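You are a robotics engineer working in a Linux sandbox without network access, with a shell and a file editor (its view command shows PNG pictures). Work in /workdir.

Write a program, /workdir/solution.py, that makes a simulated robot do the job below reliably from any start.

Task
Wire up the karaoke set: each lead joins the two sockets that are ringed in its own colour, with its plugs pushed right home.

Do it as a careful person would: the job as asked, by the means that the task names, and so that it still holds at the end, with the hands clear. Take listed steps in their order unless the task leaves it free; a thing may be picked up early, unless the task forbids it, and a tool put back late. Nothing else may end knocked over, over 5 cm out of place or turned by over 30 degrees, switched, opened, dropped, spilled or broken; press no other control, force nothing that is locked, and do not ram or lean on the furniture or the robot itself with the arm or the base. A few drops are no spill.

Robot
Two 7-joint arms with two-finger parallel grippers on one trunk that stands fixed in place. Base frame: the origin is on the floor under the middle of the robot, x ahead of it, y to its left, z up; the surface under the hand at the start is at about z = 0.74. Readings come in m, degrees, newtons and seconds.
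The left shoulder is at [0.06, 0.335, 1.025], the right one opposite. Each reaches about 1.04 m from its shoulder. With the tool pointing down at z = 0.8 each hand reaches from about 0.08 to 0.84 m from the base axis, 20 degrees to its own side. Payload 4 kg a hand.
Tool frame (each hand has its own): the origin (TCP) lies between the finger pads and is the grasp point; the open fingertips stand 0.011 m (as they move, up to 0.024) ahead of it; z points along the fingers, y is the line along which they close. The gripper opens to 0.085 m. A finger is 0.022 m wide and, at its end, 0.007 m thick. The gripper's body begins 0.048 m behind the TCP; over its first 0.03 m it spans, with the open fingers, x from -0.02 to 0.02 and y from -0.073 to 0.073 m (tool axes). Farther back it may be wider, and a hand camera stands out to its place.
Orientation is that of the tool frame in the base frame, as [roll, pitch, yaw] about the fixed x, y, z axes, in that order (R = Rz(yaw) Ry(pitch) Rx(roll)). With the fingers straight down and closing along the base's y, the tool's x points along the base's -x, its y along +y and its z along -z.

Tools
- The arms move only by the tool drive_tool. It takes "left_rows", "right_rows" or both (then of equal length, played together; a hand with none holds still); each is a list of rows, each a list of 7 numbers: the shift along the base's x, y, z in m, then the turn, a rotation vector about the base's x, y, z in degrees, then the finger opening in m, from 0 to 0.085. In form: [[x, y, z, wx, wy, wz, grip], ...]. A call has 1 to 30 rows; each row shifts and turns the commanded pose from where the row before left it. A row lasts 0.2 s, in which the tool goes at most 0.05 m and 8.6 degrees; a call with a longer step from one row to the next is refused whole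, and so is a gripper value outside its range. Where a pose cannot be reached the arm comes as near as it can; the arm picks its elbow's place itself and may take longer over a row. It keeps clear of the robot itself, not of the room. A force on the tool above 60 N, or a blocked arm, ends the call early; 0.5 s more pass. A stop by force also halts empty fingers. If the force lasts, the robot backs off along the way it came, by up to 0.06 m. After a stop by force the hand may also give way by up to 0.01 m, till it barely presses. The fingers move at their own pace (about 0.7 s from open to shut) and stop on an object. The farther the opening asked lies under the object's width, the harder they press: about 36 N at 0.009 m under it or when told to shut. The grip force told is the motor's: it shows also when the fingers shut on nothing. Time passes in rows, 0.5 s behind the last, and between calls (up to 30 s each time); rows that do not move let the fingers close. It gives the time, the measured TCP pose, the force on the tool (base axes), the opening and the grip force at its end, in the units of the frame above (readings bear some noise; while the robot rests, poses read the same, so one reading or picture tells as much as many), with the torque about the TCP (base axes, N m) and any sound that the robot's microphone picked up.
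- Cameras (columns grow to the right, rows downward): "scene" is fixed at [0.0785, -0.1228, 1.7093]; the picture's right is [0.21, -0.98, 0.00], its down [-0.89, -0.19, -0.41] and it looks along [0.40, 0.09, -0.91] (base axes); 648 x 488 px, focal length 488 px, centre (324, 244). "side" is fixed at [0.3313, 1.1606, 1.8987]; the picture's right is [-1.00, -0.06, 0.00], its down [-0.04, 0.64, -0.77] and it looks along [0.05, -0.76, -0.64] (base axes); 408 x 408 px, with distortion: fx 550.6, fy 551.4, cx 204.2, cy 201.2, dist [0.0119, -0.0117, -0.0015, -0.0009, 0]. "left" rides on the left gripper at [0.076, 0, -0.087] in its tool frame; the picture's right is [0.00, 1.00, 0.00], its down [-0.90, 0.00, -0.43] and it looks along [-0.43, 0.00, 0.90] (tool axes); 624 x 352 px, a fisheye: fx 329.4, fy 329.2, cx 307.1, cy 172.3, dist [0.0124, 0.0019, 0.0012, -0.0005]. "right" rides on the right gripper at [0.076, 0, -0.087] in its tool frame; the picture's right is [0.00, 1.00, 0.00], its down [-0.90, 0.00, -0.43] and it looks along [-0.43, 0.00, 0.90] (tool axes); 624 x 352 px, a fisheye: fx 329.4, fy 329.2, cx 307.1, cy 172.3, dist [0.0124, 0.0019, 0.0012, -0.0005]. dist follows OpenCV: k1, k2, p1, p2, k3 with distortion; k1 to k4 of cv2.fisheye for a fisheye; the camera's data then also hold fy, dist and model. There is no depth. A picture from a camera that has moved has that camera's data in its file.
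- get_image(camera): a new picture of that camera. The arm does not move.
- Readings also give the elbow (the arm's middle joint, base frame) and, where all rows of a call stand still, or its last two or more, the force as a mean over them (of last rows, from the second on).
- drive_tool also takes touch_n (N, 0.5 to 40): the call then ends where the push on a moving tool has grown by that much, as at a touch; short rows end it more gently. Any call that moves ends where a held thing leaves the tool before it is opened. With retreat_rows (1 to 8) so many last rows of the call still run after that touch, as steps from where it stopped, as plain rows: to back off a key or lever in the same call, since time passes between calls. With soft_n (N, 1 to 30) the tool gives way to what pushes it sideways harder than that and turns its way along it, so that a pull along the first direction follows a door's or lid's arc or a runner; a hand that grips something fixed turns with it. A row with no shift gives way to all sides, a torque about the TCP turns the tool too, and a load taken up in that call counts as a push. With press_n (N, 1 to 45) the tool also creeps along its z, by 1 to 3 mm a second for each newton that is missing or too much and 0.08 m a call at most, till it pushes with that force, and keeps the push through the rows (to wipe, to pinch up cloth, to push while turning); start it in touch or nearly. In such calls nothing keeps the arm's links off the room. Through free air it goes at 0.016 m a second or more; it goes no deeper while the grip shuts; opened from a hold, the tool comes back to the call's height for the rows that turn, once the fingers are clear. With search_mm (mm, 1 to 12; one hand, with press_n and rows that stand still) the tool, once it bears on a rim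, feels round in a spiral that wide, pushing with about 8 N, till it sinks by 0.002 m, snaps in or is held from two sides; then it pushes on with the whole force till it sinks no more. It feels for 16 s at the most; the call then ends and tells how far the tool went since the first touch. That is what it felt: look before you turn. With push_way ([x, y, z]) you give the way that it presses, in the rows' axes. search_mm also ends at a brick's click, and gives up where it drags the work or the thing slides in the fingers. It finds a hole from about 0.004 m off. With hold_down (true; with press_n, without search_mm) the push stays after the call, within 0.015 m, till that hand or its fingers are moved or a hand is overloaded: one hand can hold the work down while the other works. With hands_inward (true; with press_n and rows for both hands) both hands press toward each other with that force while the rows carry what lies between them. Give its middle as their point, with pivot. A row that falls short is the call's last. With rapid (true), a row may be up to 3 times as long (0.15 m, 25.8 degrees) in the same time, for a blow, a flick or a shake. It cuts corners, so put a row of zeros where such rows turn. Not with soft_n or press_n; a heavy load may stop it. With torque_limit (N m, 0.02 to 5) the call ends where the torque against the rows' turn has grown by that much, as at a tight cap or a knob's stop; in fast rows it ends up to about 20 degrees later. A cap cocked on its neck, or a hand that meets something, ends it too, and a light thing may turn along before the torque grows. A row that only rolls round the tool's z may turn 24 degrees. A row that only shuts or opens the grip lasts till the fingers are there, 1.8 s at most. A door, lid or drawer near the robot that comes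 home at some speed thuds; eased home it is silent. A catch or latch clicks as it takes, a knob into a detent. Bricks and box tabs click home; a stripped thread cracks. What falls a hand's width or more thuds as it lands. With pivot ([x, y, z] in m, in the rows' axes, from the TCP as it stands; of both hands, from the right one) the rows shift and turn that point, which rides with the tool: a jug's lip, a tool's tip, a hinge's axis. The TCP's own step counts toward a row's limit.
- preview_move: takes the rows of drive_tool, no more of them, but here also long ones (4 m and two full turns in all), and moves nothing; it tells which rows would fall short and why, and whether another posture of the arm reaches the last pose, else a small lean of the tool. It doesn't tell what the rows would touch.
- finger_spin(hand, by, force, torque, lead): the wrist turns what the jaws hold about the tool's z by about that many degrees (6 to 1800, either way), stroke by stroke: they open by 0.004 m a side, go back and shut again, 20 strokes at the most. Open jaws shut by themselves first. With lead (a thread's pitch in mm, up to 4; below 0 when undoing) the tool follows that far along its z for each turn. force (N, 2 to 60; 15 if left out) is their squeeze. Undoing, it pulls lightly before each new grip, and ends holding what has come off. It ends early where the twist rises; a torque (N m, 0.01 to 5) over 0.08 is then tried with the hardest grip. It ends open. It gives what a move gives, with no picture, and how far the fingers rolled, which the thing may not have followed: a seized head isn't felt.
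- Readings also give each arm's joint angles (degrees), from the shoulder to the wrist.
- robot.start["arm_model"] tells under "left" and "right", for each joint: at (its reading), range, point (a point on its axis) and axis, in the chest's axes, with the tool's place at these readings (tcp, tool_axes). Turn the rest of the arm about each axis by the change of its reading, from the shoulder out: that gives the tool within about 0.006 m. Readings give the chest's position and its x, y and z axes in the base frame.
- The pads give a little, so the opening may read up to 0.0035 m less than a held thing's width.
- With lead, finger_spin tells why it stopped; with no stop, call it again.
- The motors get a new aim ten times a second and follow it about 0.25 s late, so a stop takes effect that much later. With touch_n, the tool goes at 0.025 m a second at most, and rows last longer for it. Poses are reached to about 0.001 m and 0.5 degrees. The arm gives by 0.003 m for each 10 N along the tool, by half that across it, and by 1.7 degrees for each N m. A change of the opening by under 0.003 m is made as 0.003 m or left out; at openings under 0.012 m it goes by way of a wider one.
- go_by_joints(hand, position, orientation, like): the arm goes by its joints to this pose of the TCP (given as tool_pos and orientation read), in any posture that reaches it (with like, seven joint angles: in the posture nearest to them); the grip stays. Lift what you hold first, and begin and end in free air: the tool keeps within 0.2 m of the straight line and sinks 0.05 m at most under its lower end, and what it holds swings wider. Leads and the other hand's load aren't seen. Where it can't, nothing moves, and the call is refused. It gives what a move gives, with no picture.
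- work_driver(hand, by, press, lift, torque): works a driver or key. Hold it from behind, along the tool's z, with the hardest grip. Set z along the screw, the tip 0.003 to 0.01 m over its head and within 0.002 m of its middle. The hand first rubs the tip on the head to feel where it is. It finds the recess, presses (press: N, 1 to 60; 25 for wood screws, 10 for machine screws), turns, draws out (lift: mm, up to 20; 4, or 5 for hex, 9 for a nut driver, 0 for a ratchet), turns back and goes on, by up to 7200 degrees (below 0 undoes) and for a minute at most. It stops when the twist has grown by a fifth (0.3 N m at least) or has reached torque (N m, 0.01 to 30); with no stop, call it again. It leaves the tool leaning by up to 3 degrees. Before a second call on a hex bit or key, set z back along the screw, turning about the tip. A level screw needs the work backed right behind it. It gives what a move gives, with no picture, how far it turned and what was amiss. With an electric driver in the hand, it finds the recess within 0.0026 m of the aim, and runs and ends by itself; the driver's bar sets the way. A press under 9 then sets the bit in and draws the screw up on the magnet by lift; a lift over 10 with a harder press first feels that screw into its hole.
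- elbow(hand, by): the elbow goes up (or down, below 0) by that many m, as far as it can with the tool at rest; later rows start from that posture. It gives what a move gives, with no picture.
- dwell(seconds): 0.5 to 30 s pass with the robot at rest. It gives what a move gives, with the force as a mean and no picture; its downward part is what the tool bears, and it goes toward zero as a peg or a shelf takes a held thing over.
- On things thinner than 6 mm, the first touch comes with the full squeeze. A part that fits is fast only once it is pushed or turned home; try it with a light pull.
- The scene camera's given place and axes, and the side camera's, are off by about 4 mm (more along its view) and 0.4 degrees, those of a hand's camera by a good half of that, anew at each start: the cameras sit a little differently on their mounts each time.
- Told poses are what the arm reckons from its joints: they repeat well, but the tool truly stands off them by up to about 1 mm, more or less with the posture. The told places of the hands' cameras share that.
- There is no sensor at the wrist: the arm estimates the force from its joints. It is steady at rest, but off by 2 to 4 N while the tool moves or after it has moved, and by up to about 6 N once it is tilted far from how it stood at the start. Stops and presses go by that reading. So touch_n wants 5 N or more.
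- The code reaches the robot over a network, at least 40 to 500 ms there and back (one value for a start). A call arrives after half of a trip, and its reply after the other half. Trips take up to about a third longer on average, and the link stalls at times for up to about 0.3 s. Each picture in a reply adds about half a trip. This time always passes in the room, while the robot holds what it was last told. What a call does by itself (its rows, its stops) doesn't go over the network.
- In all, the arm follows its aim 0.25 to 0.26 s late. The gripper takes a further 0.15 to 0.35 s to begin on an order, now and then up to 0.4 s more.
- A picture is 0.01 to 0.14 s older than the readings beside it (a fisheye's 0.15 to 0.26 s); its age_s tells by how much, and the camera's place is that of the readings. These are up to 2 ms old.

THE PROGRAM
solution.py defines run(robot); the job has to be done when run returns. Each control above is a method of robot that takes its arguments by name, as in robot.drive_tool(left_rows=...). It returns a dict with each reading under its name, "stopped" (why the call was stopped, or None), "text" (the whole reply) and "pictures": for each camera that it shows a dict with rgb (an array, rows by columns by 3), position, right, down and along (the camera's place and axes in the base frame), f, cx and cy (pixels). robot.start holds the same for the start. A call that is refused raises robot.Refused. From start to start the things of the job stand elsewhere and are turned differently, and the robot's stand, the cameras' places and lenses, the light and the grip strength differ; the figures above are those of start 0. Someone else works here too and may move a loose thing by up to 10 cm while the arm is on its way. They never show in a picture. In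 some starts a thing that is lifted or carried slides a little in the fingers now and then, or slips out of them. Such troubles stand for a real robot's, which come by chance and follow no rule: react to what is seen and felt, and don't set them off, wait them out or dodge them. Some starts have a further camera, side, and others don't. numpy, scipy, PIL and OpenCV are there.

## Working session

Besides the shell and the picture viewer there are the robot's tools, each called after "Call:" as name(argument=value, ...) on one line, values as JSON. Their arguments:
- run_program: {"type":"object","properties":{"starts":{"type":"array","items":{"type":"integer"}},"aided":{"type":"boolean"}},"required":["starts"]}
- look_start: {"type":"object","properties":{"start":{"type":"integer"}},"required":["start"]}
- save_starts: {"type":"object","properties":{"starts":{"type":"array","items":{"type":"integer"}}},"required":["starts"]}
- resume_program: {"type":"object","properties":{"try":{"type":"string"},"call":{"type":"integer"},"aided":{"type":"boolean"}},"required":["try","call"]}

Start 0 reads:
clock: 0.0
left_tool_pos: [0.4397, 0.1345, 1.0785]
left_orientation: [180.0, 0.0, -180.0]
left_ft_force: [0.0, 0.0, 0.0]
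left_wrist_torque: [0.0, 0.0, 0.0]
left_grip_width: 0.0853
left_grip_force: 0.1
left_joint angles: [1.8, 19.6, -36.6, 80.7, 11.6, 83.4, 142.0]
left_elbow: [0.198, 0.332, 1.422]
right_tool_pos: [0.4426, -0.3156, 1.1139]
right_orientation: [-180.0, 0.1, 180.0]
right_ft_force: [0.0, 0.0, 0.0]
right_wrist_torque: [0.0, 0.0, 0.0]
right_grip_width: 0.0853
right_grip_force: 0.1
right_joint angles: [123.9, -27.1, 91.9, 85.3, 27.2, 93.2, 150.0]
right_elbow: [0.174, -0.478, 1.402]
chest position: [0.0001, 0.0001, 1.0247]
chest axes: [[1.0, 0.0, 0.0], [0.0, 1.0, 0.0], [0.0, 0.0, 1.0]]
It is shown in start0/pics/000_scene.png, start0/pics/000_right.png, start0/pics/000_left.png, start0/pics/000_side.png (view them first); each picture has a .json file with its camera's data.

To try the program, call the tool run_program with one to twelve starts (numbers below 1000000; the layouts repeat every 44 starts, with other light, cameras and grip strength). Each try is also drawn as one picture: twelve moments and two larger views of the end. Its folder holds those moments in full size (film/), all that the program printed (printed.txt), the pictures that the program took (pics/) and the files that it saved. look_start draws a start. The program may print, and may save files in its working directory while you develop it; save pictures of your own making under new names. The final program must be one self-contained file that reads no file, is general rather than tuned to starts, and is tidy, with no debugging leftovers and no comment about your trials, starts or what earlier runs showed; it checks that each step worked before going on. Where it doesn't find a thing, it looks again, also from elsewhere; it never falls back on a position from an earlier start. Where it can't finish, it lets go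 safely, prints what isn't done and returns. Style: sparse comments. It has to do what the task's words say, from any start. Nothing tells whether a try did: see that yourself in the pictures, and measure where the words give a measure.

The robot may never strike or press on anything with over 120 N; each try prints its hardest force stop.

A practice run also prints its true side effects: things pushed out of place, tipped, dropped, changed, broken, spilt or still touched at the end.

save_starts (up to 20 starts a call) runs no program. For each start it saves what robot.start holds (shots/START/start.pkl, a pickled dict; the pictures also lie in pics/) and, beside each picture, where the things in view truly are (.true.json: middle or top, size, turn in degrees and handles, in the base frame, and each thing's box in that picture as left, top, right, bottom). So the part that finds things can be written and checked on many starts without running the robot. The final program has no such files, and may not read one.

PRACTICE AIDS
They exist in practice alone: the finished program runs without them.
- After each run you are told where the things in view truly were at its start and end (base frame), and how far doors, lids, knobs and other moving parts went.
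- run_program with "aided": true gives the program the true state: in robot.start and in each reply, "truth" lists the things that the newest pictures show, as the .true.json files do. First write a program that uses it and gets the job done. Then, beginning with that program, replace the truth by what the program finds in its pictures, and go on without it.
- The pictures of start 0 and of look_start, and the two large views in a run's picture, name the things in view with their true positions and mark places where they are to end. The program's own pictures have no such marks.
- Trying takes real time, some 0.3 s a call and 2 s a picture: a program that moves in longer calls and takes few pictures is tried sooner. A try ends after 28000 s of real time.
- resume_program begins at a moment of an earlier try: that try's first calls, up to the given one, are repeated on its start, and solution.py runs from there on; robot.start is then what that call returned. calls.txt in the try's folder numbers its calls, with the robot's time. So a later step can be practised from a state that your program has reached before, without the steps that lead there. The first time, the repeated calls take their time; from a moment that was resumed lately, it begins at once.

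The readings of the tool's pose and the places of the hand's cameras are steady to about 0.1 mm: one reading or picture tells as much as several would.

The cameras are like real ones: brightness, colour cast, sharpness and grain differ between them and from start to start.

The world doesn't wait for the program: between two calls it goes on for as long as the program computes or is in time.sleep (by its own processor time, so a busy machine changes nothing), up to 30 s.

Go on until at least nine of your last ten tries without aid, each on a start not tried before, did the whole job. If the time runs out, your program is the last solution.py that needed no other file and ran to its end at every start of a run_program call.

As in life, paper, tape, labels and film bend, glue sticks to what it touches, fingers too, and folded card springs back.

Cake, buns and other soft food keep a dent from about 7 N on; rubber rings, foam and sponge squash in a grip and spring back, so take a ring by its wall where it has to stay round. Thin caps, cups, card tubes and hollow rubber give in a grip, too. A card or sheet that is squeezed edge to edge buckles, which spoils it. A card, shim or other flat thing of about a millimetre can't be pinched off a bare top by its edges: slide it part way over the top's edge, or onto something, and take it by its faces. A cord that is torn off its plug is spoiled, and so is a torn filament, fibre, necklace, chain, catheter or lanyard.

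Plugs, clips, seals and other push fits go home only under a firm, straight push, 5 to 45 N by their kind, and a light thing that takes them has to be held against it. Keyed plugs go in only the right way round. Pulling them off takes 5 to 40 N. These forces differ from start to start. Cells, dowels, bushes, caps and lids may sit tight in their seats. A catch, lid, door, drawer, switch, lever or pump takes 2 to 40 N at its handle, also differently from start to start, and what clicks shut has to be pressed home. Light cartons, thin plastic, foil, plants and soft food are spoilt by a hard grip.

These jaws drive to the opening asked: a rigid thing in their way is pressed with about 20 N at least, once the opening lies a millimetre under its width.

```bash
cd /workdir; ls -laR . | head -50; cat start0/pics/*.json; nproc; free -g; python3 -c "import numpy, scipy, cv2, PIL; print(numpy.__version__, scipy.__version__, cv2.__version__, PIL.__version__)"; pip list 2>/dev/null
```

```text
.:
total 16
drwxr-xr-x  4 agent agent 4096 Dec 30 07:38 .
drwxr-xr-x 22 root  root  4096 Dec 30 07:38 ..
drwxr-xr-x  2 agent agent 4096 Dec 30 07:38 pics
drwxr-xr-x  3 agent agent 4096 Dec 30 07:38 start0

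./pics:
total 8
drwxr-xr-x 2 agent agent 4096 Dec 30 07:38 .
drwxr-xr-x 4 agent agent 4096 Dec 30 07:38 ..

./start0:
total 12
drwxr-xr-x 3 agent agent 4096 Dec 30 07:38 .
drwxr-xr-x 4 agent agent 4096 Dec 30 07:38 ..
drwxr-xr-x 2 agent agent 4096 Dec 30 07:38 pics

./start0/pics:
total 1276
drwxr-xr-x 2 agent agent   4096 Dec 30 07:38 .
drwxr-xr-x 3 agent agent   4096 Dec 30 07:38 ..
-rw-r--r-- 1 agent agent    269 Jan  1  1970 000_left.json
-rw-r--r-- 1 agent agent 304638 Jan  1  1970 000_left.png
-rw-r--r-- 1 agent agent    270 Jan  1  1970 000_right.json
-rw-r--r-- 1 agent agent 322025 Jan  1  1970 000_right.png
-rw-r--r-- 1 agent agent    199 Jan  1  1970 000_scene.json
-rw-r--r-- 1 agent agent 430072 Jan  1  1970 000_scene.png
-rw-r--r-- 1 agent agent    278 Jan  1  1970 000_side.json
-rw-r--r-- 1 agent agent 220961 Jan  1  1970 000_side.png
{"position": [0.3644, 0.1341, 1.1652], "right": [0.0005, 1.0, -0.0004], "down": [0.9028, -0.0002, 0.43], "along": [0.43, -0.0007, -0.9028], "f": 329.4, "cx": 307.1, "cy": 172.3, "fy": 329.2, "dist": [0.0124, 0.0019, 0.0012, -0.0005], "model": "fisheye", "age_s": 0.154}{"position": [0.3665, -0.3156, 1.2009], "right": [-0.0011, 1.0, -0.0006], "down": [0.9021, 0.0012, 0.4316], "along": [0.4316, -0.0, -0.9021], "f": 329.4, "cx": 307.1, "cy": 172.3, "fy": 329.2, "dist": [0.0124, 0.0019, 0.0012, -0.0005], "model": "fisheye", "age_s": 0.23}{"position": [0.0785, -0.1228, 1.7093], "right": [0.2112, -0.9774, 0.0], "down": [-0.8901, -0.1923, -0.4132], "along": [0.4039, 0.0873, -0.9106], "f": 487.9, "cx": 324.0, "cy": 244.0, "age_s": 0.033}{"position": [0.3313, 1.1606, 1.8987], "right": [-0.9979, -0.0641, 0.0], "down": [-0.0413, 0.6423, -0.7653], "along": [0.0491, -0.7637, -0.6437], "f": 550.6, "cx": 204.2, "cy": 201.2, "fy": 551.4, "dist":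 [0.0119, -0.0117, -0.0015, -0.0009, 0], "model": "radial", "age_s": 0.04}2
               total        used        free      shared  buff/cache   available
Mem:               3           0           3           0           0           3
Swap:              0           0           0
2.3.5 1.16.1 4.12.0 12.3.0
```

View /workdir/start0/pics/000_scene.png

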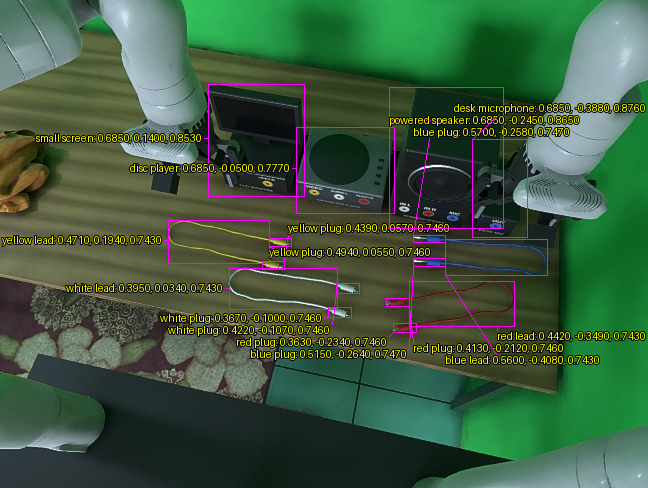

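View /workdir/start0/pics/000_right.png

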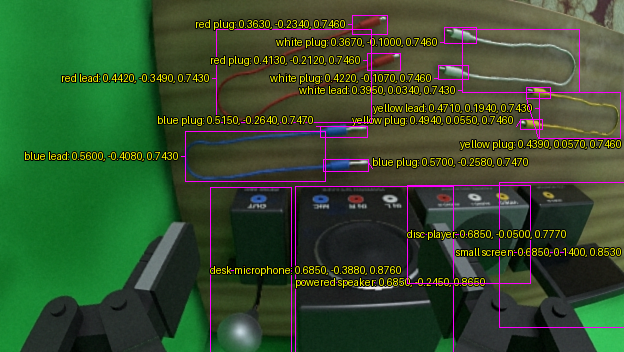

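View /workdir/start0/pics/000_left.png

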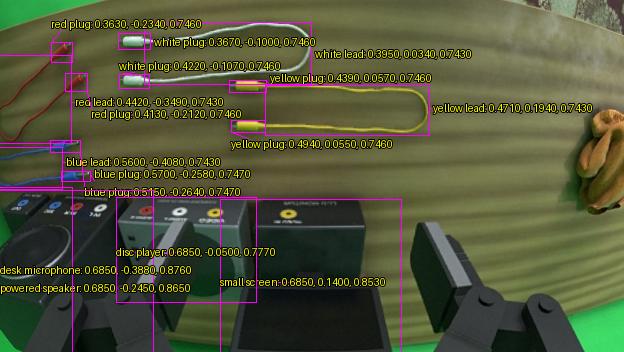

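View /workdir/start0/pics/000_side.png

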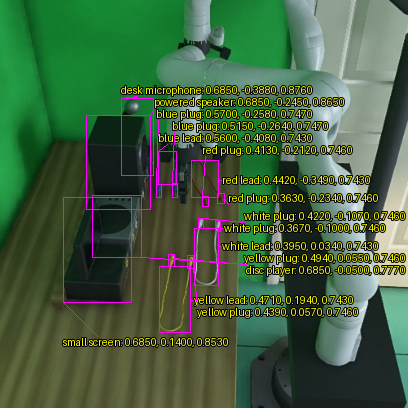

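Call:
save_starts(starts=[0,1,2,3,4,5,6,7,8,9,10,11,12,13,14,15,16,17,18,19])

```text
shots/0: start.pkl, pics/000_scene.true.json, pics/000_right.true.json, pics/000_left.true.json, pics/000_side.true.json
shots/1: start.pkl, pics/000_scene.true.json, pics/000_right.true.json, pics/000_left.true.json, pics/000_side.true.json
shots/2: start.pkl, pics/000_scene.true.json, pics/000_right.true.json, pics/000_left.true.json, pics/000_side.true.json
shots/3: start.pkl, pics/000_scene.true.json, pics/000_right.true.json, pics/000_left.true.json, pics/000_side.true.json
shots/4: start.pkl, pics/000_scene.true.json, pics/000_right.true.json, pics/000_left.true.json, pics/000_side.true.json
shots/5: start.pkl, pics/000_scene.true.json, pics/000_right.true.json, pics/000_left.true.json, pics/000_side.true.json
shots/6: start.pkl, pics/000_scene.true.json, pics/000_right.true.json, pics/000_left.true.json, pics/000_side.true.json
shots/7: start.pkl, pics/000_scene.true.json, pics/000_right.true.json, pics/000_left.true.json, pics/000_side.true.json
shots/8: start.pkl, pics/000_scene.true.json, pics/000_right.true.json, pics/000_left.true.json, pics/000_side.true.json
shots/9: start.pkl, pics/000_scene.true.json, pics/000_right.true.json, pics/000_left.true.json, pics/000_side.true.json
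shots/10: start.pkl, pics/000_scene.true.json, pics/000_right.true.json, pics/000_left.true.json, pics/000_side.true.json
shots/11: start.pkl, pics/000_scene.true.json, pics/000_right.true.json, pics/000_left.true.json, pics/000_side.true.json
shots/12: start.pkl, pics/000_scene.true.json, pics/000_right.true.json, pics/000_left.true.json, pics/000_side.true.json
shots/13: start.pkl, pics/000_scene.true.json, pics/000_right.true.json, pics/000_left.true.json, pics/000_side.true.json
shots/14: start.pkl, pics/000_scene.true.json, pics/000_right.true.json, pics/000_left.true.json, pics/000_side.true.json
shots/15: start.pkl, pics/000_scene.true.json, pics/000_right.true.json, pics/000_left.true.json, pics/000_side.true.json
shots/16: start.pkl, pics/000_scene.true.json, pics/000_right.true.json, pics/000_left.true.json, pics/000_side.true.json
shots/17: start.pkl, pics/000_scene.true.json, pics/000_right.true.json, pics/000_left.true.json, pics/000_side.true.json
shots/18: start.pkl, pics/000_scene.true.json, pics/000_right.true.json, pics/000_left.true.json, pics/000_side.true.json
shots/19: start.pkl, pics/000_scene.true.json, pics/000_right.true.json, pics/000_left.true.json, pics/000_side.true.json
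```

```bash
cd /workdir; ls -R shots/0; cat shots/0/pics/000_scene.true.json; python3 -c "
import pickle
d=pickle.load(open('shots/0/start.pkl','rb'))
for k,v in d.items():
    if k=='pictures':
        for c,p in v.items(): print(c,{a:(b if a!='rgb' else b.shape) for a,b in p.items()})
    else: print(k,repr(v))
"
```

```text
shots/0:
pics
start.pkl

shots/0/pics:
000_left.json
000_left.png
000_left.true.json
000_right.json
000_right.png
000_right.true.json
000_scene.json
000_scene.png
000_scene.true.json
000_side.json
000_side.png
000_side.true.json
{"time_s": 0.0, "things": [{"name": "yellow lead", "centre": [0.471, 0.194, 0.743], "corners": [[0.454, 0.292, 0.742], [0.44, 0.079, 0.746], [0.494, 0.077, 0.746], [0.495, 0.289, 0.742]], "top_z": 0.746, "box": [168, 220, 269, 263]}, {"name": "yellow plug", "centre": [0.439, 0.057, 0.746], "size": [0.013, 0.013, 0.048], "yaw": -2.0, "tilt": 90, "foot_top_z": [0.74, 0.753], "box": [262, 261, 284, 269]}, {"name": "yellow plug", "centre": [0.494, 0.055, 0.746], "size": [0.013, 0.013, 0.048], "yaw": -2.0, "tilt": 90, "foot_top_z": [0.74, 0.753], "box": [269, 238, 291, 246]}, {"name": "white lead", "centre": [0.395, 0.034, 0.743], "corners": [[0.413, 0.127, 0.742], [0.373, 0.131, 0.742], [0.37, -0.079, 0.746], [0.424, -0.085, 0.746]], "top_z": 0.746, "box": [229, 268, 337, 309]}, {"name": "white plug", "centre": [0.367, -0.1, 0.746], "size": [0.013, 0.013, 0.048], "yaw": -7.0, "tilt": 90, "foot_top_z": [0.74, 0.753], "box": [328, 307, 351, 317]}, {"name": "white plug", "centre": [0.422, -0.107, 0.746], "size": [0.013, 0.013, 0.048], "yaw": -7.0, "tilt": 90, "foot_top_z": [0.74, 0.753], "box": [336, 283, 359, 293]}, {"name": "red lead", "centre": [0.442, -0.349, 0.743], "corners": [[0.422, -0.232, 0.746], [0.371, -0.254, 0.746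], [0.457, -0.443, 0.742], [0.499, -0.425, 0.742]], "top_z": 0.746, "box": [409, 281, 514, 326]}, {"name": "red plug", "centre": [0.363, -0.234, 0.746], "size": [0.013, 0.013, 0.048], "yaw": 23.0, "tilt": 90, "foot_top_z": [0.74, 0.753], "box": [393, 323, 416, 332]}, {"name": "red plug", "centre": [0.413, -0.212, 0.746], "size": [0.013, 0.013, 0.048], "yaw": 23.0, "tilt": 90, "foot_top_z": [0.74, 0.753], "box": [386, 298, 409, 306]}, {"name": "blue lead", "centre": [0.56, -0.408, 0.743], "corners": [[0.574, -0.29, 0.747], [0.519, -0.296, 0.747], [0.544, -0.501, 0.742], [0.59, -0.5, 0.742]], "top_z": 0.747, "box": [445, 239, 547, 275]}, {"name": "blue plug", "centre": [0.515, -0.264, 0.747], "size": [0.015, 0.015, 0.068], "yaw": 7.0, "tilt": 90, "foot_top_z": [0.74, 0.755], "box": [413, 258, 445, 266]}, {"name": "blue plug", "centre": [0.57, -0.258, 0.747], "size": [0.015, 0.015, 0.068], "yaw": 7.0, "tilt": 90, "foot_top_z": [0.74, 0.755], "box": [413, 235, 445, 242]}, {"name": "powered speaker", "centre": [0.685, -0.245, 0.865], "size": [0.165, 0.15, 0.25], "yaw": -90.0, "tilt": 0, "foot_top_z": [0.74, 0.99], "box": [389, 87, 503, 228]}, {"name": "small screen", "centre": [0.685, 0.14, 0.853], "size": [0.185, 0.15, 0.225], "yaw": -90.0, "tilt": 0, "foot_top_z": [0.74, 0.965], "box": [208, 84, 304, 196]}, {"name": "desk microphone", "centre": [0.685, -0.388, 0.876], "size": [0.08, 0.15, 0.273], "yaw": -90.0, "tilt": 0, "foot_top_z": [0.74, 1.013], "box": [472, 139, 527, 237]}, {"name": "disc player", "centre": [0.685, -0.05, 0.777], "size": [0.19, 0.15, 0.074], "yaw": -90.0, "tilt": 0, "foot_top_z": [0.74, 0.814], "box": [296, 127, 394, 213]}]}stopped None
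text 'clock: 0.0\nleft_tool_pos: [0.4397, 0.1345, 1.0785]\nleft_orientation: [180.0, 0.0, -180.0]\nleft_ft_force: [0.0, 0.0, 0.0]\nleft_wrist_torque: [0.0, 0.0, 0.0]\nleft_grip_width: 0.0853\nleft_grip_force: 0.1\nleft_joint angles: [1.8, 19.6, -36.6, 80.7, 11.6, 83.4, 142.0]\nleft_elbow: [0.198, 0.332, 1.422]\nright_tool_pos: [0.4426, -0.3156, 1.1139]\nright_orientation: [-180.0, 0.1, 180.0]\nright_ft_force: [0.0, 0.0, 0.0]\nright_wrist_torque: [0.0, 0.0, 0.0]\nright_grip_width: 0.0853\nright_grip_force: 0.1\nright_joint angles: [123.9, -27.1, 91.9, 85.3, 27.2, 93.2, 150.0]\nright_elbow: [0.174, -0.478, 1.402]\nchest position: [0.0001, 0.0001, 1.0247]\nchest axes: [[1.0, 0.0, 0.0], [0.0, 1.0, 0.0], [0.0, 0.0, 1.0]]'
clock 0.0
left_tool_pos [0.4397, 0.1345, 1.0785]
left_orientation [180.0, 0.0, -180.0]
left_ft_force [0.0, 0.0, 0.0]
left_wrist_torque [0.0, 0.0, 0.0]
left_grip_width 0.0853
left_grip_force 0.1
left_joint angles [1.8, 19.6, -36.6, 80.7, 11.6, 83.4, 142.0]
left_elbow [0.198, 0.332, 1.422]
right_tool_pos [0.4426, -0.3156, 1.1139]
right_orientation [-180.0, 0.1, 180.0]
right_ft_force [0.0, 0.0, 0.0]
right_wrist_torque [0.0, 0.0, 0.0]
right_grip_width 0.0853
right_grip_force 0.1
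right_joint angles [123.9, -27.1, 91.9, 85.3, 27.2, 93.2, 150.0]
right_elbow [0.174, -0.478, 1.402]
chest position [0.0001, 0.0001, 1.0247]
chest axes [[1.0, 0.0, 0.0], [0.0, 1.0, 0.0], [0.0, 0.0, 1.0]]
scene {'position': array([ 0.0785, -0.1228,  1.7093]), 'right': array([ 0.2112, -0.9774,  0.    ]), 'down': array([-0.8901, -0.1923, -0.4132]), 'along': array([ 0.4039,  0.0873, -0.9106]), 'f': 487.9, 'cx': 324.0, 'cy': 244.0, 'age_s': 0.033, 'rgb': (488, 648, 3)}
right {'position': array([ 0.3665, -0.3156,  1.2009]), 'right': array([-1.1e-03,  1.0e+00, -6.0e-04]), 'down': array([0.9021, 0.0012, 0.4316]), 'along': array([ 0.4316, -0.    , -0.9021]), 'f': 329.4, 'cx': 307.1, 'cy': 172.3, 'fy': 329.2, 'dist': array([ 0.0124,  0.0019,  0.0012, -0.0005]), 'model': 'fisheye', 'age_s': 0.23, 'rgb': (352, 624, 3)}
left {'position': array([0.3644, 0.1341, 1.1652]), 'right': array([ 5.e-04,  1.e+00, -4.e-04]), 'down': array([ 9.028e-01, -2.000e-04,  4.300e-01]), 'along': array([ 4.300e-01, -7.000e-04, -9.028e-01]), 'f': 329.4, 'cx': 307.1, 'cy': 172.3, 'fy': 329.2, 'dist': array([ 0.0124,  0.0019,  0.0012, -0.0005]), 'model': 'fisheye', 'age_s': 0.154, 'rgb': (352, 624, 3)}
side {'position': array([0.3313, 1.1606, 1.8987]), 'right': array([-0.9979, -0.0641,  0.    ]), 'down': array([-0.0413,  0.6423, -0.7653]), 'along': array([ 0.0491, -0.7637, -0.6437]), 'f': 550.6, 'cx': 204.2, 'cy': 201.2, 'fy': 551.4, 'dist': array([ 0.0119, -0.0117, -0.0015, -0.0009,  0.    ]), 'model': 'radial', 'age_s': 0.04, 'rgb': (408, 408, 3)}
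arm_model {'left': {'at': [1.78, 19.61, -36.56, 80.74, 11.61, 83.44, 141.97], 'range': [[-175.0, 175.0], [-126.0, 126.0], [-175.0, 175.0], [2.0, 145.0], [-175.0, 175.0], [-117.0, 117.0], [-175.0, 175.0]], 'point': [[0.06, 0.33, -0.1284], [0.0602, 0.3354, 0.0], [0.1309, 0.3396, 0.1982], [0.1977, 0.3323, 0.3976], [0.357, 0.1997, 0.3751], [0.4398, 0.1347, 0.363], [0.4397, 0.1346, 0.1955]], 'axis': [[0.0, 0.0, -1.0], [0.0311, 0.9995, 0.0], [0.3354, -0.0104, 0.942], [0.5858, 0.7854, -0.1999], [0.7822, -0.6125, -0.1144], [0.6165, 0.7873, 0.0001], [-0.0001, 0.0002, -1.0]], 'slides': [False, False, False, False, False, False, False], 'tcp': [0.4397, 0.1346, 0.0534], 'tool_axes': [[-1.0, 0.0005, 0.0001], [0.0005, 1.0, 0.0002], [-0.0001, 0.0002, -1.0]]}, 'right': {'at': [123.9, -27.1, 91.9, 85.3, 27.18, 93.22, 149.97], 'range': [[-175.0, 175.0], [-126.0, 126.0], [-175.0, 175.0], [2.0, 145.0], [-175.0, 175.0], [-117.0, 117.0], [-175.0, 175.0]], 'point': [[0.06, -0.33, -0.1284], [0.0645, -0.327, 0.0], [0.1232, -0.403, 0.1873], [0.1737, -0.4777, 0.3775], [0.3508, -0.3686, 0.3924], [0.4422, -0.3155, 0.3986], [0.4424, -0.3153, 0.2311]], 'axis': [[0.0, 0.0, 1.0], [-0.83, -0.5578, 0.0], [-0.2541, 0.3781, -0.8902], [-0.4687, 0.757, 0.4553], [-0.864, -0.5002, -0.0578], [-0.501, 0.8654, -0.0008], [-0.0019, -0.0001, 1.0]], 'slides': [False, False, False, False, False, False, False], 'tcp': [0.4427, -0.3153, 0.0891], 'tool_axes': [[-1.0, -0.0006, -0.0018], [-0.0006, 1.0, 0.0001], [0.0019, 0.0001, -1.0]]}}
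```

Call:
save_starts(starts=[20,21,22,23,24,25,26,27,28,29])

```text
shots/20: start.pkl, pics/000_scene.true.json, pics/000_right.true.json, pics/000_left.true.json, pics/000_side.true.json
shots/21: start.pkl, pics/000_scene.true.json, pics/000_right.true.json, pics/000_left.true.json, pics/000_side.true.json
shots/22: start.pkl, pics/000_scene.true.json, pics/000_right.true.json, pics/000_left.true.json, pics/000_side.true.json
shots/23: start.pkl, pics/000_scene.true.json, pics/000_right.true.json, pics/000_left.true.json, pics/000_side.true.json
shots/24: start.pkl, pics/000_scene.true.json, pics/000_right.true.json, pics/000_left.true.json, pics/000_side.true.json
shots/25: start.pkl, pics/000_scene.true.json, pics/000_right.true.json, pics/000_left.true.json, pics/000_side.true.json
shots/26: start.pkl, pics/000_scene.true.json, pics/000_right.true.json, pics/000_left.true.json, pics/000_side.true.json
shots/27: start.pkl, pics/000_scene.true.json, pics/000_right.true.json, pics/000_left.true.json, pics/000_side.true.json
shots/28: start.pkl, pics/000_scene.true.json, pics/000_right.true.json, pics/000_left.true.json, pics/000_side.true.json
shots/29: start.pkl, pics/000_scene.true.json, pics/000_right.true.json, pics/000_left.true.json, pics/000_side.true.json
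```

```bash
cd /workdir; mkdir -p v; cat > mont.py <<'E'
import sys,pickle,numpy as np,cv2
def mont(ims,cols,path,labels=None):
    h=max(i.shape[0] for i in ims); w=max(i.shape[1] for i in ims)
    rows=(len(ims)+cols-1)//cols
    M=np.zeros((rows*h,cols*w,3),np.uint8)
    for k,i in enumerate(ims):
        i=np.ascontiguousarray(i).copy()
        if labels: cv2.putText(i,str(labels[k]),(4,16),0,0.55,(255,255,0),2)
        M[k//cols*h:k//cols*h+i.shape[0],k%cols*w:k%cols*w+i.shape[1]]=i
    cv2.imwrite(path,M[...,::-1])
if __name__=='__main__':
    for b in range(0,30,6):
        S=[pickle.load(open(f'shots/{s}/start.pkl','rb')) for s in range(b,b+6)]
        mont([s['pictures']['scene']['rgb'] for s in S],3,f'v/scene{b}.png',list(range(b,b+6)))
E
python3 mont.py
python3 - <<'E'
import json,pickle,glob,numpy as np
for s in range(30):
    d=pickle.load(open(f'/workdir/shots/{s}/start.pkl','rb'))
    T={}
    for f in glob.glob(f'/workdir/shots/{s}/pics/*.true.json'):
        for t in json.load(open(f))['things']:
            T[(t['name'],tuple(t.get('centre',t.get('top',[]))))]=t
    print(s,list(d['pictures']),d['left_tool_pos'],d['right_tool_pos'],d['chest position'],d['pictures']['scene']['position'])
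    for k,t in sorted(T.items()):
        if 'lead' in k[0] or 'plug' in k[0]: continue
        print('    ',k,t.get('size'),t.get('yaw'),t.get('foot_top_z'))
E
```

```text
0 ['scene', 'right', 'left', 'side'] [0.4397, 0.1345, 1.0785] [0.4426, -0.3156, 1.1139] [0.0001, 0.0001, 1.0247] [ 0.0785 -0.1228  1.7093]
     ('desk microphone', (0.685, -0.388, 0.876)) [0.08, 0.15, 0.273] -90.0 [0.74, 1.013]
     ('disc player', (0.685, -0.05, 0.777)) [0.19, 0.15, 0.074] -90.0 [0.74, 0.814]
     ('powered speaker', (0.685, -0.245, 0.865)) [0.165, 0.15, 0.25] -90.0 [0.74, 0.99]
     ('small screen', (0.685, 0.14, 0.853)) [0.185, 0.15, 0.225] -90.0 [0.74, 0.965]
1 ['scene', 'right', 'left', 'side'] [0.4314, 0.1606, 1.063] [0.3938, -0.2377, 1.1101] [0.0001, -0.0001, 1.0248] [ 9.3800e-02 -1.5000e-03  1.7351e+00]
     ('desk microphone', (0.635, -0.338, 0.876)) [0.08, 0.15, 0.273] -90.0 [0.74, 1.013]
     ('disc player', (0.635, 0.0, 0.777)) [0.19, 0.15, 0.074] -90.0 [0.74, 0.814]
     ('powered speaker', (0.635, -0.195, 0.865)) [0.165, 0.15, 0.25] -90.0 [0.74, 0.99]
     ('small screen', (0.617, 0.202, 0.853)) [0.185, 0.15, 0.225] -87.0 [0.74, 0.965]
2 ['scene', 'right', 'left', 'side'] [0.449, 0.1002, 1.0541] [0.4123, -0.2018, 1.1041] [0.0001, 0.0, 1.0249] [-0.0426 -0.3764  1.6074]
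     ('desk microphone', (0.633, -0.345, 0.876)) [0.08, 0.15, 0.273] -93.0 [0.74, 1.013]
     ('disc player', (0.635, 0.0, 0.777)) [0.19, 0.15, 0.074] -90.0 [0.74, 0.814]
     ('powered speaker', (0.635, -0.195, 0.865)) [0.165, 0.15, 0.25] -90.0 [0.74, 0.99]
     ('small screen', (0.595, 0.218, 0.853)) [0.185, 0.15, 0.225] -55.0 [0.74, 0.965]
3 ['scene', 'right', 'left', 'side'] [0.4457, 0.1125, 1.101] [0.4806, -0.2536, 1.0172] [0.0001, 0.0, 1.0249] [ 0.3147 -0.0217  1.7778]
     ('desk microphone', (0.685, -0.338, 0.876)) [0.08, 0.15, 0.273] -90.0 [0.74, 1.013]
     ('disc player', (0.685, 0.0, 0.777)) [0.19, 0.15, 0.074] -90.0 [0.74, 0.814]
     ('powered speaker', (0.685, -0.195, 0.865)) [0.165, 0.15, 0.25] -90.0 [0.74, 0.99]
     ('small screen', (0.654, 0.201, 0.853)) [0.185, 0.15, 0.225] -83.0 [0.74, 0.965]
4 ['scene', 'right', 'left', 'side'] [0.4378, 0.1367, 1.1134] [0.4745, -0.383, 1.069] [0.0001, -0.0001, 1.0249] [0.2019 0.0193 2.1085]
     ('desk microphone', (0.646, -0.409, 0.876)) [0.08, 0.15, 0.273] -109.0 [0.74, 1.013]
     ('powered speaker', (0.667, -0.244, 0.865)) [0.165, 0.15, 0.25] -91.0 [0.74, 0.99]
     ('small screen', (0.663, 0.144, 0.853)) [0.185, 0.15, 0.225] -89.0 [0.74, 0.965]
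5 ['scene', 'right', 'left', 'side'] [0.5094, 0.1887, 1.0464] [0.4635, -0.2837, 1.0456] [0.0, 0.0001, 1.0248] [0.0565 0.5946 1.1501]
     ('desk microphone', (0.77, -0.365, 0.876)) [0.08, 0.15, 0.273] -104.0 [0.74, 1.013]
     ('disc player', (0.785, 0.0, 0.777)) [0.19, 0.15, 0.074] -90.0 [0.74, 0.814]
     ('powered speaker', (0.785, -0.195, 0.865)) [0.165, 0.15, 0.25] -90.0 [0.74, 0.99]
     ('small screen', (0.784, 0.2, 0.853)) [0.185, 0.15, 0.225] -89.0 [0.74, 0.965]
6 ['scene', 'right', 'left', 'side'] [0.4425, 0.125, 1.0641] [0.3922, -0.2382, 1.1044] [-0.0, 0.0001, 1.025] [ 0.5084 -0.0756  1.7705]
     ('desk microphone', (0.677, -0.361, 0.876)) [0.08, 0.15, 0.273] -105.0 [0.74, 1.013]
     ('disc player', (0.685, 0.0, 0.777)) [0.19, 0.15, 0.074] -90.0 [0.74, 0.814]
     ('powered speaker', (0.685, -0.195, 0.865)) [0.165, 0.15, 0.25] -90.0 [0.74, 0.99]
     ('small screen', (0.664, 0.2, 0.853)) [0.185, 0.15, 0.225] -85.0 [0.74, 0.965]
7 ['scene', 'right', 'left', 'side'] [0.5257, 0.1372, 1.008] [0.5005, -0.2107, 1.047] [0.0001, 0.0001, 1.025] [ 0.5991 -0.3055  1.7208]
     ('desk microphone', (0.681, -0.362, 0.876)) [0.08, 0.15, 0.273] -112.0 [0.74, 1.013]
     ('disc player', (0.735, 0.0, 0.777)) [0.19, 0.15, 0.074] -90.0 [0.74, 0.814]
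     ('powered speaker', (0.735, -0.195, 0.865)) [0.165, 0.15, 0.25] -90.0 [0.74, 0.99]
     ('small screen', (0.731, 0.2, 0.853)) [0.185, 0.15, 0.225] -87.0 [0.74, 0.965]
8 ['scene', 'right', 'left', 'side'] [0.4378, 0.1412, 1.0957] [0.4656, -0.2803, 1.094] [0.0001, 0.0003, 1.0247] [0.4533 0.0203 1.7664]
     ('desk microphone', (0.737, -0.406, 0.876)) [0.08, 0.15, 0.273] -110.0 [0.74, 1.013]
     ('powered speaker', (0.785, -0.245, 0.865)) [0.165, 0.15, 0.25] -90.0 [0.74, 0.99]
9 ['scene', 'right', 'left', 'side'] [0.4316, 0.1572, 1.0812] [0.4895, -0.2359, 1.0628] [-0.0001, -0.0001, 1.0247] [0.1759 0.0482 1.6965]
     ('desk microphone', (0.706, -0.341, 0.876)) [0.08, 0.15, 0.273] -94.0 [0.74, 1.013]
     ('disc player', (0.735, 0.0, 0.777)) [0.19, 0.15, 0.074] -90.0 [0.74, 0.814]
     ('powered speaker', (0.735, -0.195, 0.865)) [0.165, 0.15, 0.25] -90.0 [0.74, 0.99]
     ('small screen', (0.735, 0.19, 0.853)) [0.185, 0.15, 0.225] -90.0 [0.74, 0.965]
10 ['scene', 'right', 'left', 'side'] [0.4505, 0.0918, 1.068] [0.4572, -0.2931, 1.0398] [-0.0002, 0.0, 1.0249] [ 0.5795 -0.0031  1.7624]
     ('desk microphone', (0.765, -0.406, 0.876)) [0.08, 0.15, 0.273] -101.0 [0.74, 1.013]
     ('powered speaker', (0.785, -0.245, 0.865)) [0.165, 0.15, 0.25] -90.0 [0.74, 0.99]
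     ('small screen', (0.766, 0.147, 0.853)) [0.185, 0.15, 0.225] -90.0 [0.74, 0.965]
11 ['scene', 'right', 'left', 'side'] [0.5227, 0.1476, 1.0132] [0.4705, -0.2719, 1.0673] [0.0001, 0.0, 1.0248] [ 0.2815 -0.0172  1.7486]
     ('desk microphone', (0.703, -0.345, 0.876)) [0.08, 0.15, 0.273] -88.0 [0.74, 1.013]
     ('disc player', (0.735, 0.0, 0.777)) [0.19, 0.15, 0.074] -90.0 [0.74, 0.814]
     ('powered speaker', (0.731, -0.197, 0.865)) [0.165, 0.15, 0.25] -89.0 [0.74, 0.99]
     ('small screen', (0.735, 0.19, 0.853)) [0.185, 0.15, 0.225] -90.0 [0.74, 0.965]
12 ['scene', 'right', 'left', 'side'] [0.4449, 0.1167, 1.1107] [0.4719, -0.2705, 1.0831] [0.0002, -0.0, 1.0247] [ 0.6387 -0.0716  1.7576]
     ('desk microphone', (0.711, -0.354, 0.876)) [0.08, 0.15, 0.273] -103.0 [0.74, 1.013]
     ('powered speaker', (0.735, -0.195, 0.865)) [0.165, 0.15, 0.25] -90.0 [0.74, 0.99]
     ('small screen', (0.735, 0.19, 0.853)) [0.185, 0.15, 0.225] -90.0 [0.74, 0.965]
13 ['scene', 'right', 'left', 'side'] [0.4493, 0.0971, 1.0399] [0.4742, -0.3341, 1.0103] [0.0, 0.0001, 1.0249] [ 0.5975 -0.2452  1.7438]
     ('desk microphone', (0.675, -0.423, 0.876)) [0.08, 0.15, 0.273] -112.0 [0.74, 1.013]
     ('disc player', (0.685, -0.05, 0.777)) [0.19, 0.15, 0.074] -90.0 [0.74, 0.814]
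     ('powered speaker', (0.678, -0.247, 0.865)) [0.165, 0.15, 0.25] -90.0 [0.74, 0.99]
     ('small screen', (0.677, 0.147, 0.853)) [0.185, 0.15, 0.225] -90.0 [0.74, 0.965]
14 ['scene', 'right', 'left', 'side'] [0.3749, 0.0333, 1.046] [0.4341, -0.3281, 1.0801] [0.0, 0.0, 1.0248] [0.5221 0.1642 1.7138]
     ('desk microphone', (0.652, -0.448, 0.876)) [0.08, 0.15, 0.273] -96.0 [0.74, 1.013]
     ('disc player', (0.685, -0.1, 0.777)) [0.19, 0.15, 0.074] -90.0 [0.74, 0.814]
     ('powered speaker', (0.665, -0.297, 0.865)) [0.165, 0.15, 0.25] -92.0 [0.74, 0.99]
     ('small screen', (0.681, 0.106, 0.853)) [0.185, 0.15, 0.225] -86.0 [0.74, 0.965]
15 ['scene', 'right', 'left', 'side'] [0.4407, 0.1313, 1.074] [0.4988, -0.2155, 1.0558] [-0.0001, 0.0, 1.0247] [ 0.3689 -0.0475  1.7693]
     ('desk microphone', (0.735, -0.338, 0.876)) [0.08, 0.15, 0.273] -90.0 [0.74, 1.013]
     ('disc player', (0.735, 0.0, 0.777)) [0.19, 0.15, 0.074] -90.0 [0.74, 0.814]
     ('powered speaker', (0.735, -0.195, 0.865)) [0.165, 0.15, 0.25] -90.0 [0.74, 0.99]
     ('small screen', (0.732, 0.192, 0.853)) [0.185, 0.15, 0.225] -89.0 [0.74, 0.965]
16 ['scene', 'right', 'left', 'side'] [0.5389, 0.0704, 1.1107] [0.4847, -0.3978, 1.0437] [0.0001, -0.0001, 1.0248] [ 0.4307 -0.1414  1.7786]
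     ('desk microphone', (0.783, -0.441, 0.876)) [0.08, 0.15, 0.273] -87.0 [0.74, 1.013]
     ('disc player', (0.785, -0.1, 0.777)) [0.19, 0.15, 0.074] -90.0 [0.74, 0.814]
     ('powered speaker', (0.785, -0.295, 0.865)) [0.165, 0.15, 0.25] -90.0 [0.74, 0.99]
     ('small screen', (0.785, 0.09, 0.853)) [0.185, 0.15, 0.225] -90.0 [0.74, 0.965]
17 ['scene', 'right', 'left', 'side'] [0.4448, 0.117, 1.0604] [0.4199, -0.1871, 1.095] [-0.0, -0.0001, 1.0248] [ 0.5792 -0.2506  1.739 ]
     ('disc player', (0.735, 0.0, 0.777)) [0.19, 0.15, 0.074] -90.0 [0.74, 0.814]
     ('powered speaker', (0.735, -0.195, 0.865)) [0.165, 0.15, 0.25] -90.0 [0.74, 0.99]
     ('small screen', (0.724, 0.206, 0.853)) [0.185, 0.15, 0.225] -84.0 [0.74, 0.965]
18 ['scene', 'right', 'left', 'side'] [0.4461, 0.1117, 1.0916] [0.4346, -0.3273, 1.0743] [-0.0, -0.0, 1.0249] [ 0.4652 -0.1764  1.7756]
     ('powered speaker', (0.785, -0.245, 0.865)) [0.165, 0.15, 0.25] -90.0 [0.74, 0.99]
     ('small screen', (0.785, 0.14, 0.853)) [0.185, 0.15, 0.225] -90.0 [0.74, 0.965]
19 ['scene', 'right', 'left', 'side'] [0.5358, 0.0903, 1.009] [0.4435, -0.3146, 1.091] [-0.0, -0.0001, 1.0248] [ 0.3811 -0.1143  1.7802]
     ('desk microphone', (0.725, -0.441, 0.876)) [0.08, 0.15, 0.273] -89.0 [0.74, 1.013]
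     ('disc player', (0.735, -0.1, 0.777)) [0.19, 0.15, 0.074] -90.0 [0.74, 0.814]
     ('powered speaker', (0.725, -0.296, 0.865)) [0.165, 0.15, 0.25] -92.0 [0.74, 0.99]
     ('small screen', (0.735, 0.09, 0.853)) [0.185, 0.15, 0.225] -90.0 [0.74, 0.965]
20 ['scene', 'right', 'left', 'side'] [0.5046, 0.2018, 1.0094] [0.4603, -0.2886, 1.0506] [0.0001, -0.0001, 1.025] [ 0.3924 -0.0745  1.7683]
     ('desk microphone', (0.726, -0.351, 0.876)) [0.08, 0.15, 0.273] -97.0 [0.74, 1.013]
     ('disc player', (0.735, 0.0, 0.777)) [0.19, 0.15, 0.074] -90.0 [0.74, 0.814]
     ('powered speaker', (0.735, -0.195, 0.865)) [0.165, 0.15, 0.25] -90.0 [0.74, 0.99]
     ('small screen', (0.735, 0.19, 0.853)) [0.185, 0.15, 0.225] -90.0 [0.74, 0.965]
21 ['scene', 'right', 'left', 'side'] [0.4558, 0.0599, 1.1172] [0.449, -0.3068, 1.0655] [0.0001, -0.0001, 1.0247] [ 0.6333 -0.1621  1.7643]
     ('desk microphone', (0.731, -0.441, 0.876)) [0.08, 0.15, 0.273] -94.0 [0.74, 1.013]
     ('powered speaker', (0.735, -0.295, 0.865)) [0.165, 0.15, 0.25] -90.0 [0.74, 0.99]
     ('small screen', (0.725, 0.098, 0.853)) [0.185, 0.15, 0.225] -87.0 [0.74, 0.965]
22 ['scene', 'right', 'left', 'side'] [0.4519, 0.0844, 1.1048] [0.428, -0.335, 1.0937] [0.0001, -0.0, 1.0247] [ 0.1318 -0.0397  1.7277]
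     ('desk microphone', (0.663, -0.399, 0.876)) [0.08, 0.15, 0.273] -97.0 [0.74, 1.013]
     ('disc player', (0.685, -0.05, 0.777)) [0.19, 0.15, 0.074] -90.0 [0.74, 0.814]
     ('powered speaker', (0.685, -0.245, 0.865)) [0.165, 0.15, 0.25] -90.0 [0.74, 0.99]
     ('small screen', (0.685, 0.14, 0.853)) [0.185, 0.15, 0.225] -90.0 [0.74, 0.965]
23 ['scene', 'right', 'left', 'side'] [0.4199, 0.1878, 1.1158] [0.4714, -0.2707, 1.0279] [-0.0, 0.0, 1.0247] [0.5982 0.2553 2.0844]
     ('desk microphone', (0.705, -0.357, 0.876)) [0.08, 0.15, 0.273] -103.0 [0.74, 1.013]
     ('powered speaker', (0.735, -0.195, 0.865)) [0.165, 0.15, 0.25] -90.0 [0.74, 0.99]
     ('small screen', (0.735, 0.19, 0.853)) [0.185, 0.15, 0.225] -90.0 [0.74, 0.965]
24 ['scene', 'right', 'left', 'side'] [0.4391, 0.1361, 1.0789] [0.4467, -0.309, 1.1013] [0.0001, -0.0, 1.0247] [ 0.4532 -0.1093  1.7959]
     ('powered speaker', (0.772, -0.246, 0.865)) [0.165, 0.15, 0.25] -92.0 [0.74, 0.99]
     ('small screen', (0.774, 0.149, 0.853)) [0.185, 0.15, 0.225] -83.0 [0.74, 0.965]
25 ['scene', 'right', 'left', 'side'] [0.4439, 0.1213, 1.0805] [0.4839, -0.2473, 1.0152] [-0.0, -0.0, 1.0249] [0.0365 0.616  1.1451]
     ('desk microphone', (0.701, -0.361, 0.876)) [0.08, 0.15, 0.273] -104.0 [0.74, 1.013]
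     ('disc player', (0.735, 0.0, 0.777)) [0.19, 0.15, 0.074] -90.0 [0.74, 0.814]
     ('powered speaker', (0.729, -0.195, 0.865)) [0.165, 0.15, 0.25] -90.0 [0.74, 0.99]
     ('small screen', (0.687, 0.22, 0.853)) [0.185, 0.15, 0.225] -63.0 [0.74, 0.965]
26 ['scene', 'right', 'left', 'side'] [0.5069, 0.1951, 1.0295] [0.3988, -0.2288, 1.1033] [-0.0001, -0.0, 1.0248] [ 0.2896 -0.0984  1.7676]
     ('disc player', (0.735, 0.0, 0.777)) [0.19, 0.15, 0.074] -90.0 [0.74, 0.814]
     ('powered speaker', (0.725, -0.193, 0.865)) [0.165, 0.15, 0.25] -90.0 [0.74, 0.99]
     ('small screen', (0.733, 0.193, 0.853)) [0.185, 0.15, 0.225] -90.0 [0.74, 0.965]
27 ['scene', 'right', 'left', 'side'] [0.507, 0.1955, 1.0296] [0.4793, -0.2562, 1.069] [-0.0001, 0.0002, 1.0247] [0.3016 0.0326 1.7431]
     ('desk microphone', (0.722, -0.336, 0.876)) [0.08, 0.15, 0.273] -89.0 [0.74, 1.013]
     ('disc player', (0.735, 0.0, 0.777)) [0.19, 0.15, 0.074] -90.0 [0.74, 0.814]
     ('powered speaker', (0.735, -0.195, 0.865)) [0.165, 0.15, 0.25] -90.0 [0.74, 0.99]
     ('small screen', (0.717, 0.196, 0.853)) [0.185, 0.15, 0.225] -86.0 [0.74, 0.965]
28 ['scene', 'right', 'left', 'side'] [0.5211, 0.1537, 1.0201] [0.4654, -0.2796, 1.0093] [-0.0001, -0.0, 1.0249] [ 0.5398 -0.1616  1.7629]
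     ('desk microphone', (0.782, -0.345, 0.876)) [0.08, 0.15, 0.273] -94.0 [0.74, 1.013]
     ('disc player', (0.785, 0.0, 0.777)) [0.19, 0.15, 0.074] -90.0 [0.74, 0.814]
     ('powered speaker', (0.785, -0.195, 0.865)) [0.165, 0.15, 0.25] -90.0 [0.74, 0.99]
     ('small screen', (0.785, 0.19, 0.853)) [0.185, 0.15, 0.225] -90.0 [0.74, 0.965]
29 ['scene', 'right', 'left', 'side'] [0.4459, 0.1112, 1.0923] [0.4257, -0.176, 1.0986] [0.0, 0.0, 1.0249] [ 0.5871 -0.0546  1.7667]
     ('desk microphone', (0.694, -0.365, 0.876)) [0.08, 0.15, 0.273] -108.0 [0.74, 1.013]
     ('disc player', (0.735, 0.0, 0.777)) [0.19, 0.15, 0.074] -90.0 [0.74, 0.814]
     ('powered speaker', (0.716, -0.193, 0.865)) [0.165, 0.15, 0.25] -90.0 [0.74, 0.99]
     ('small screen', (0.735, 0.19, 0.853)) [0.185, 0.15, 0.225] -90.0 [0.74, 0.965]
```

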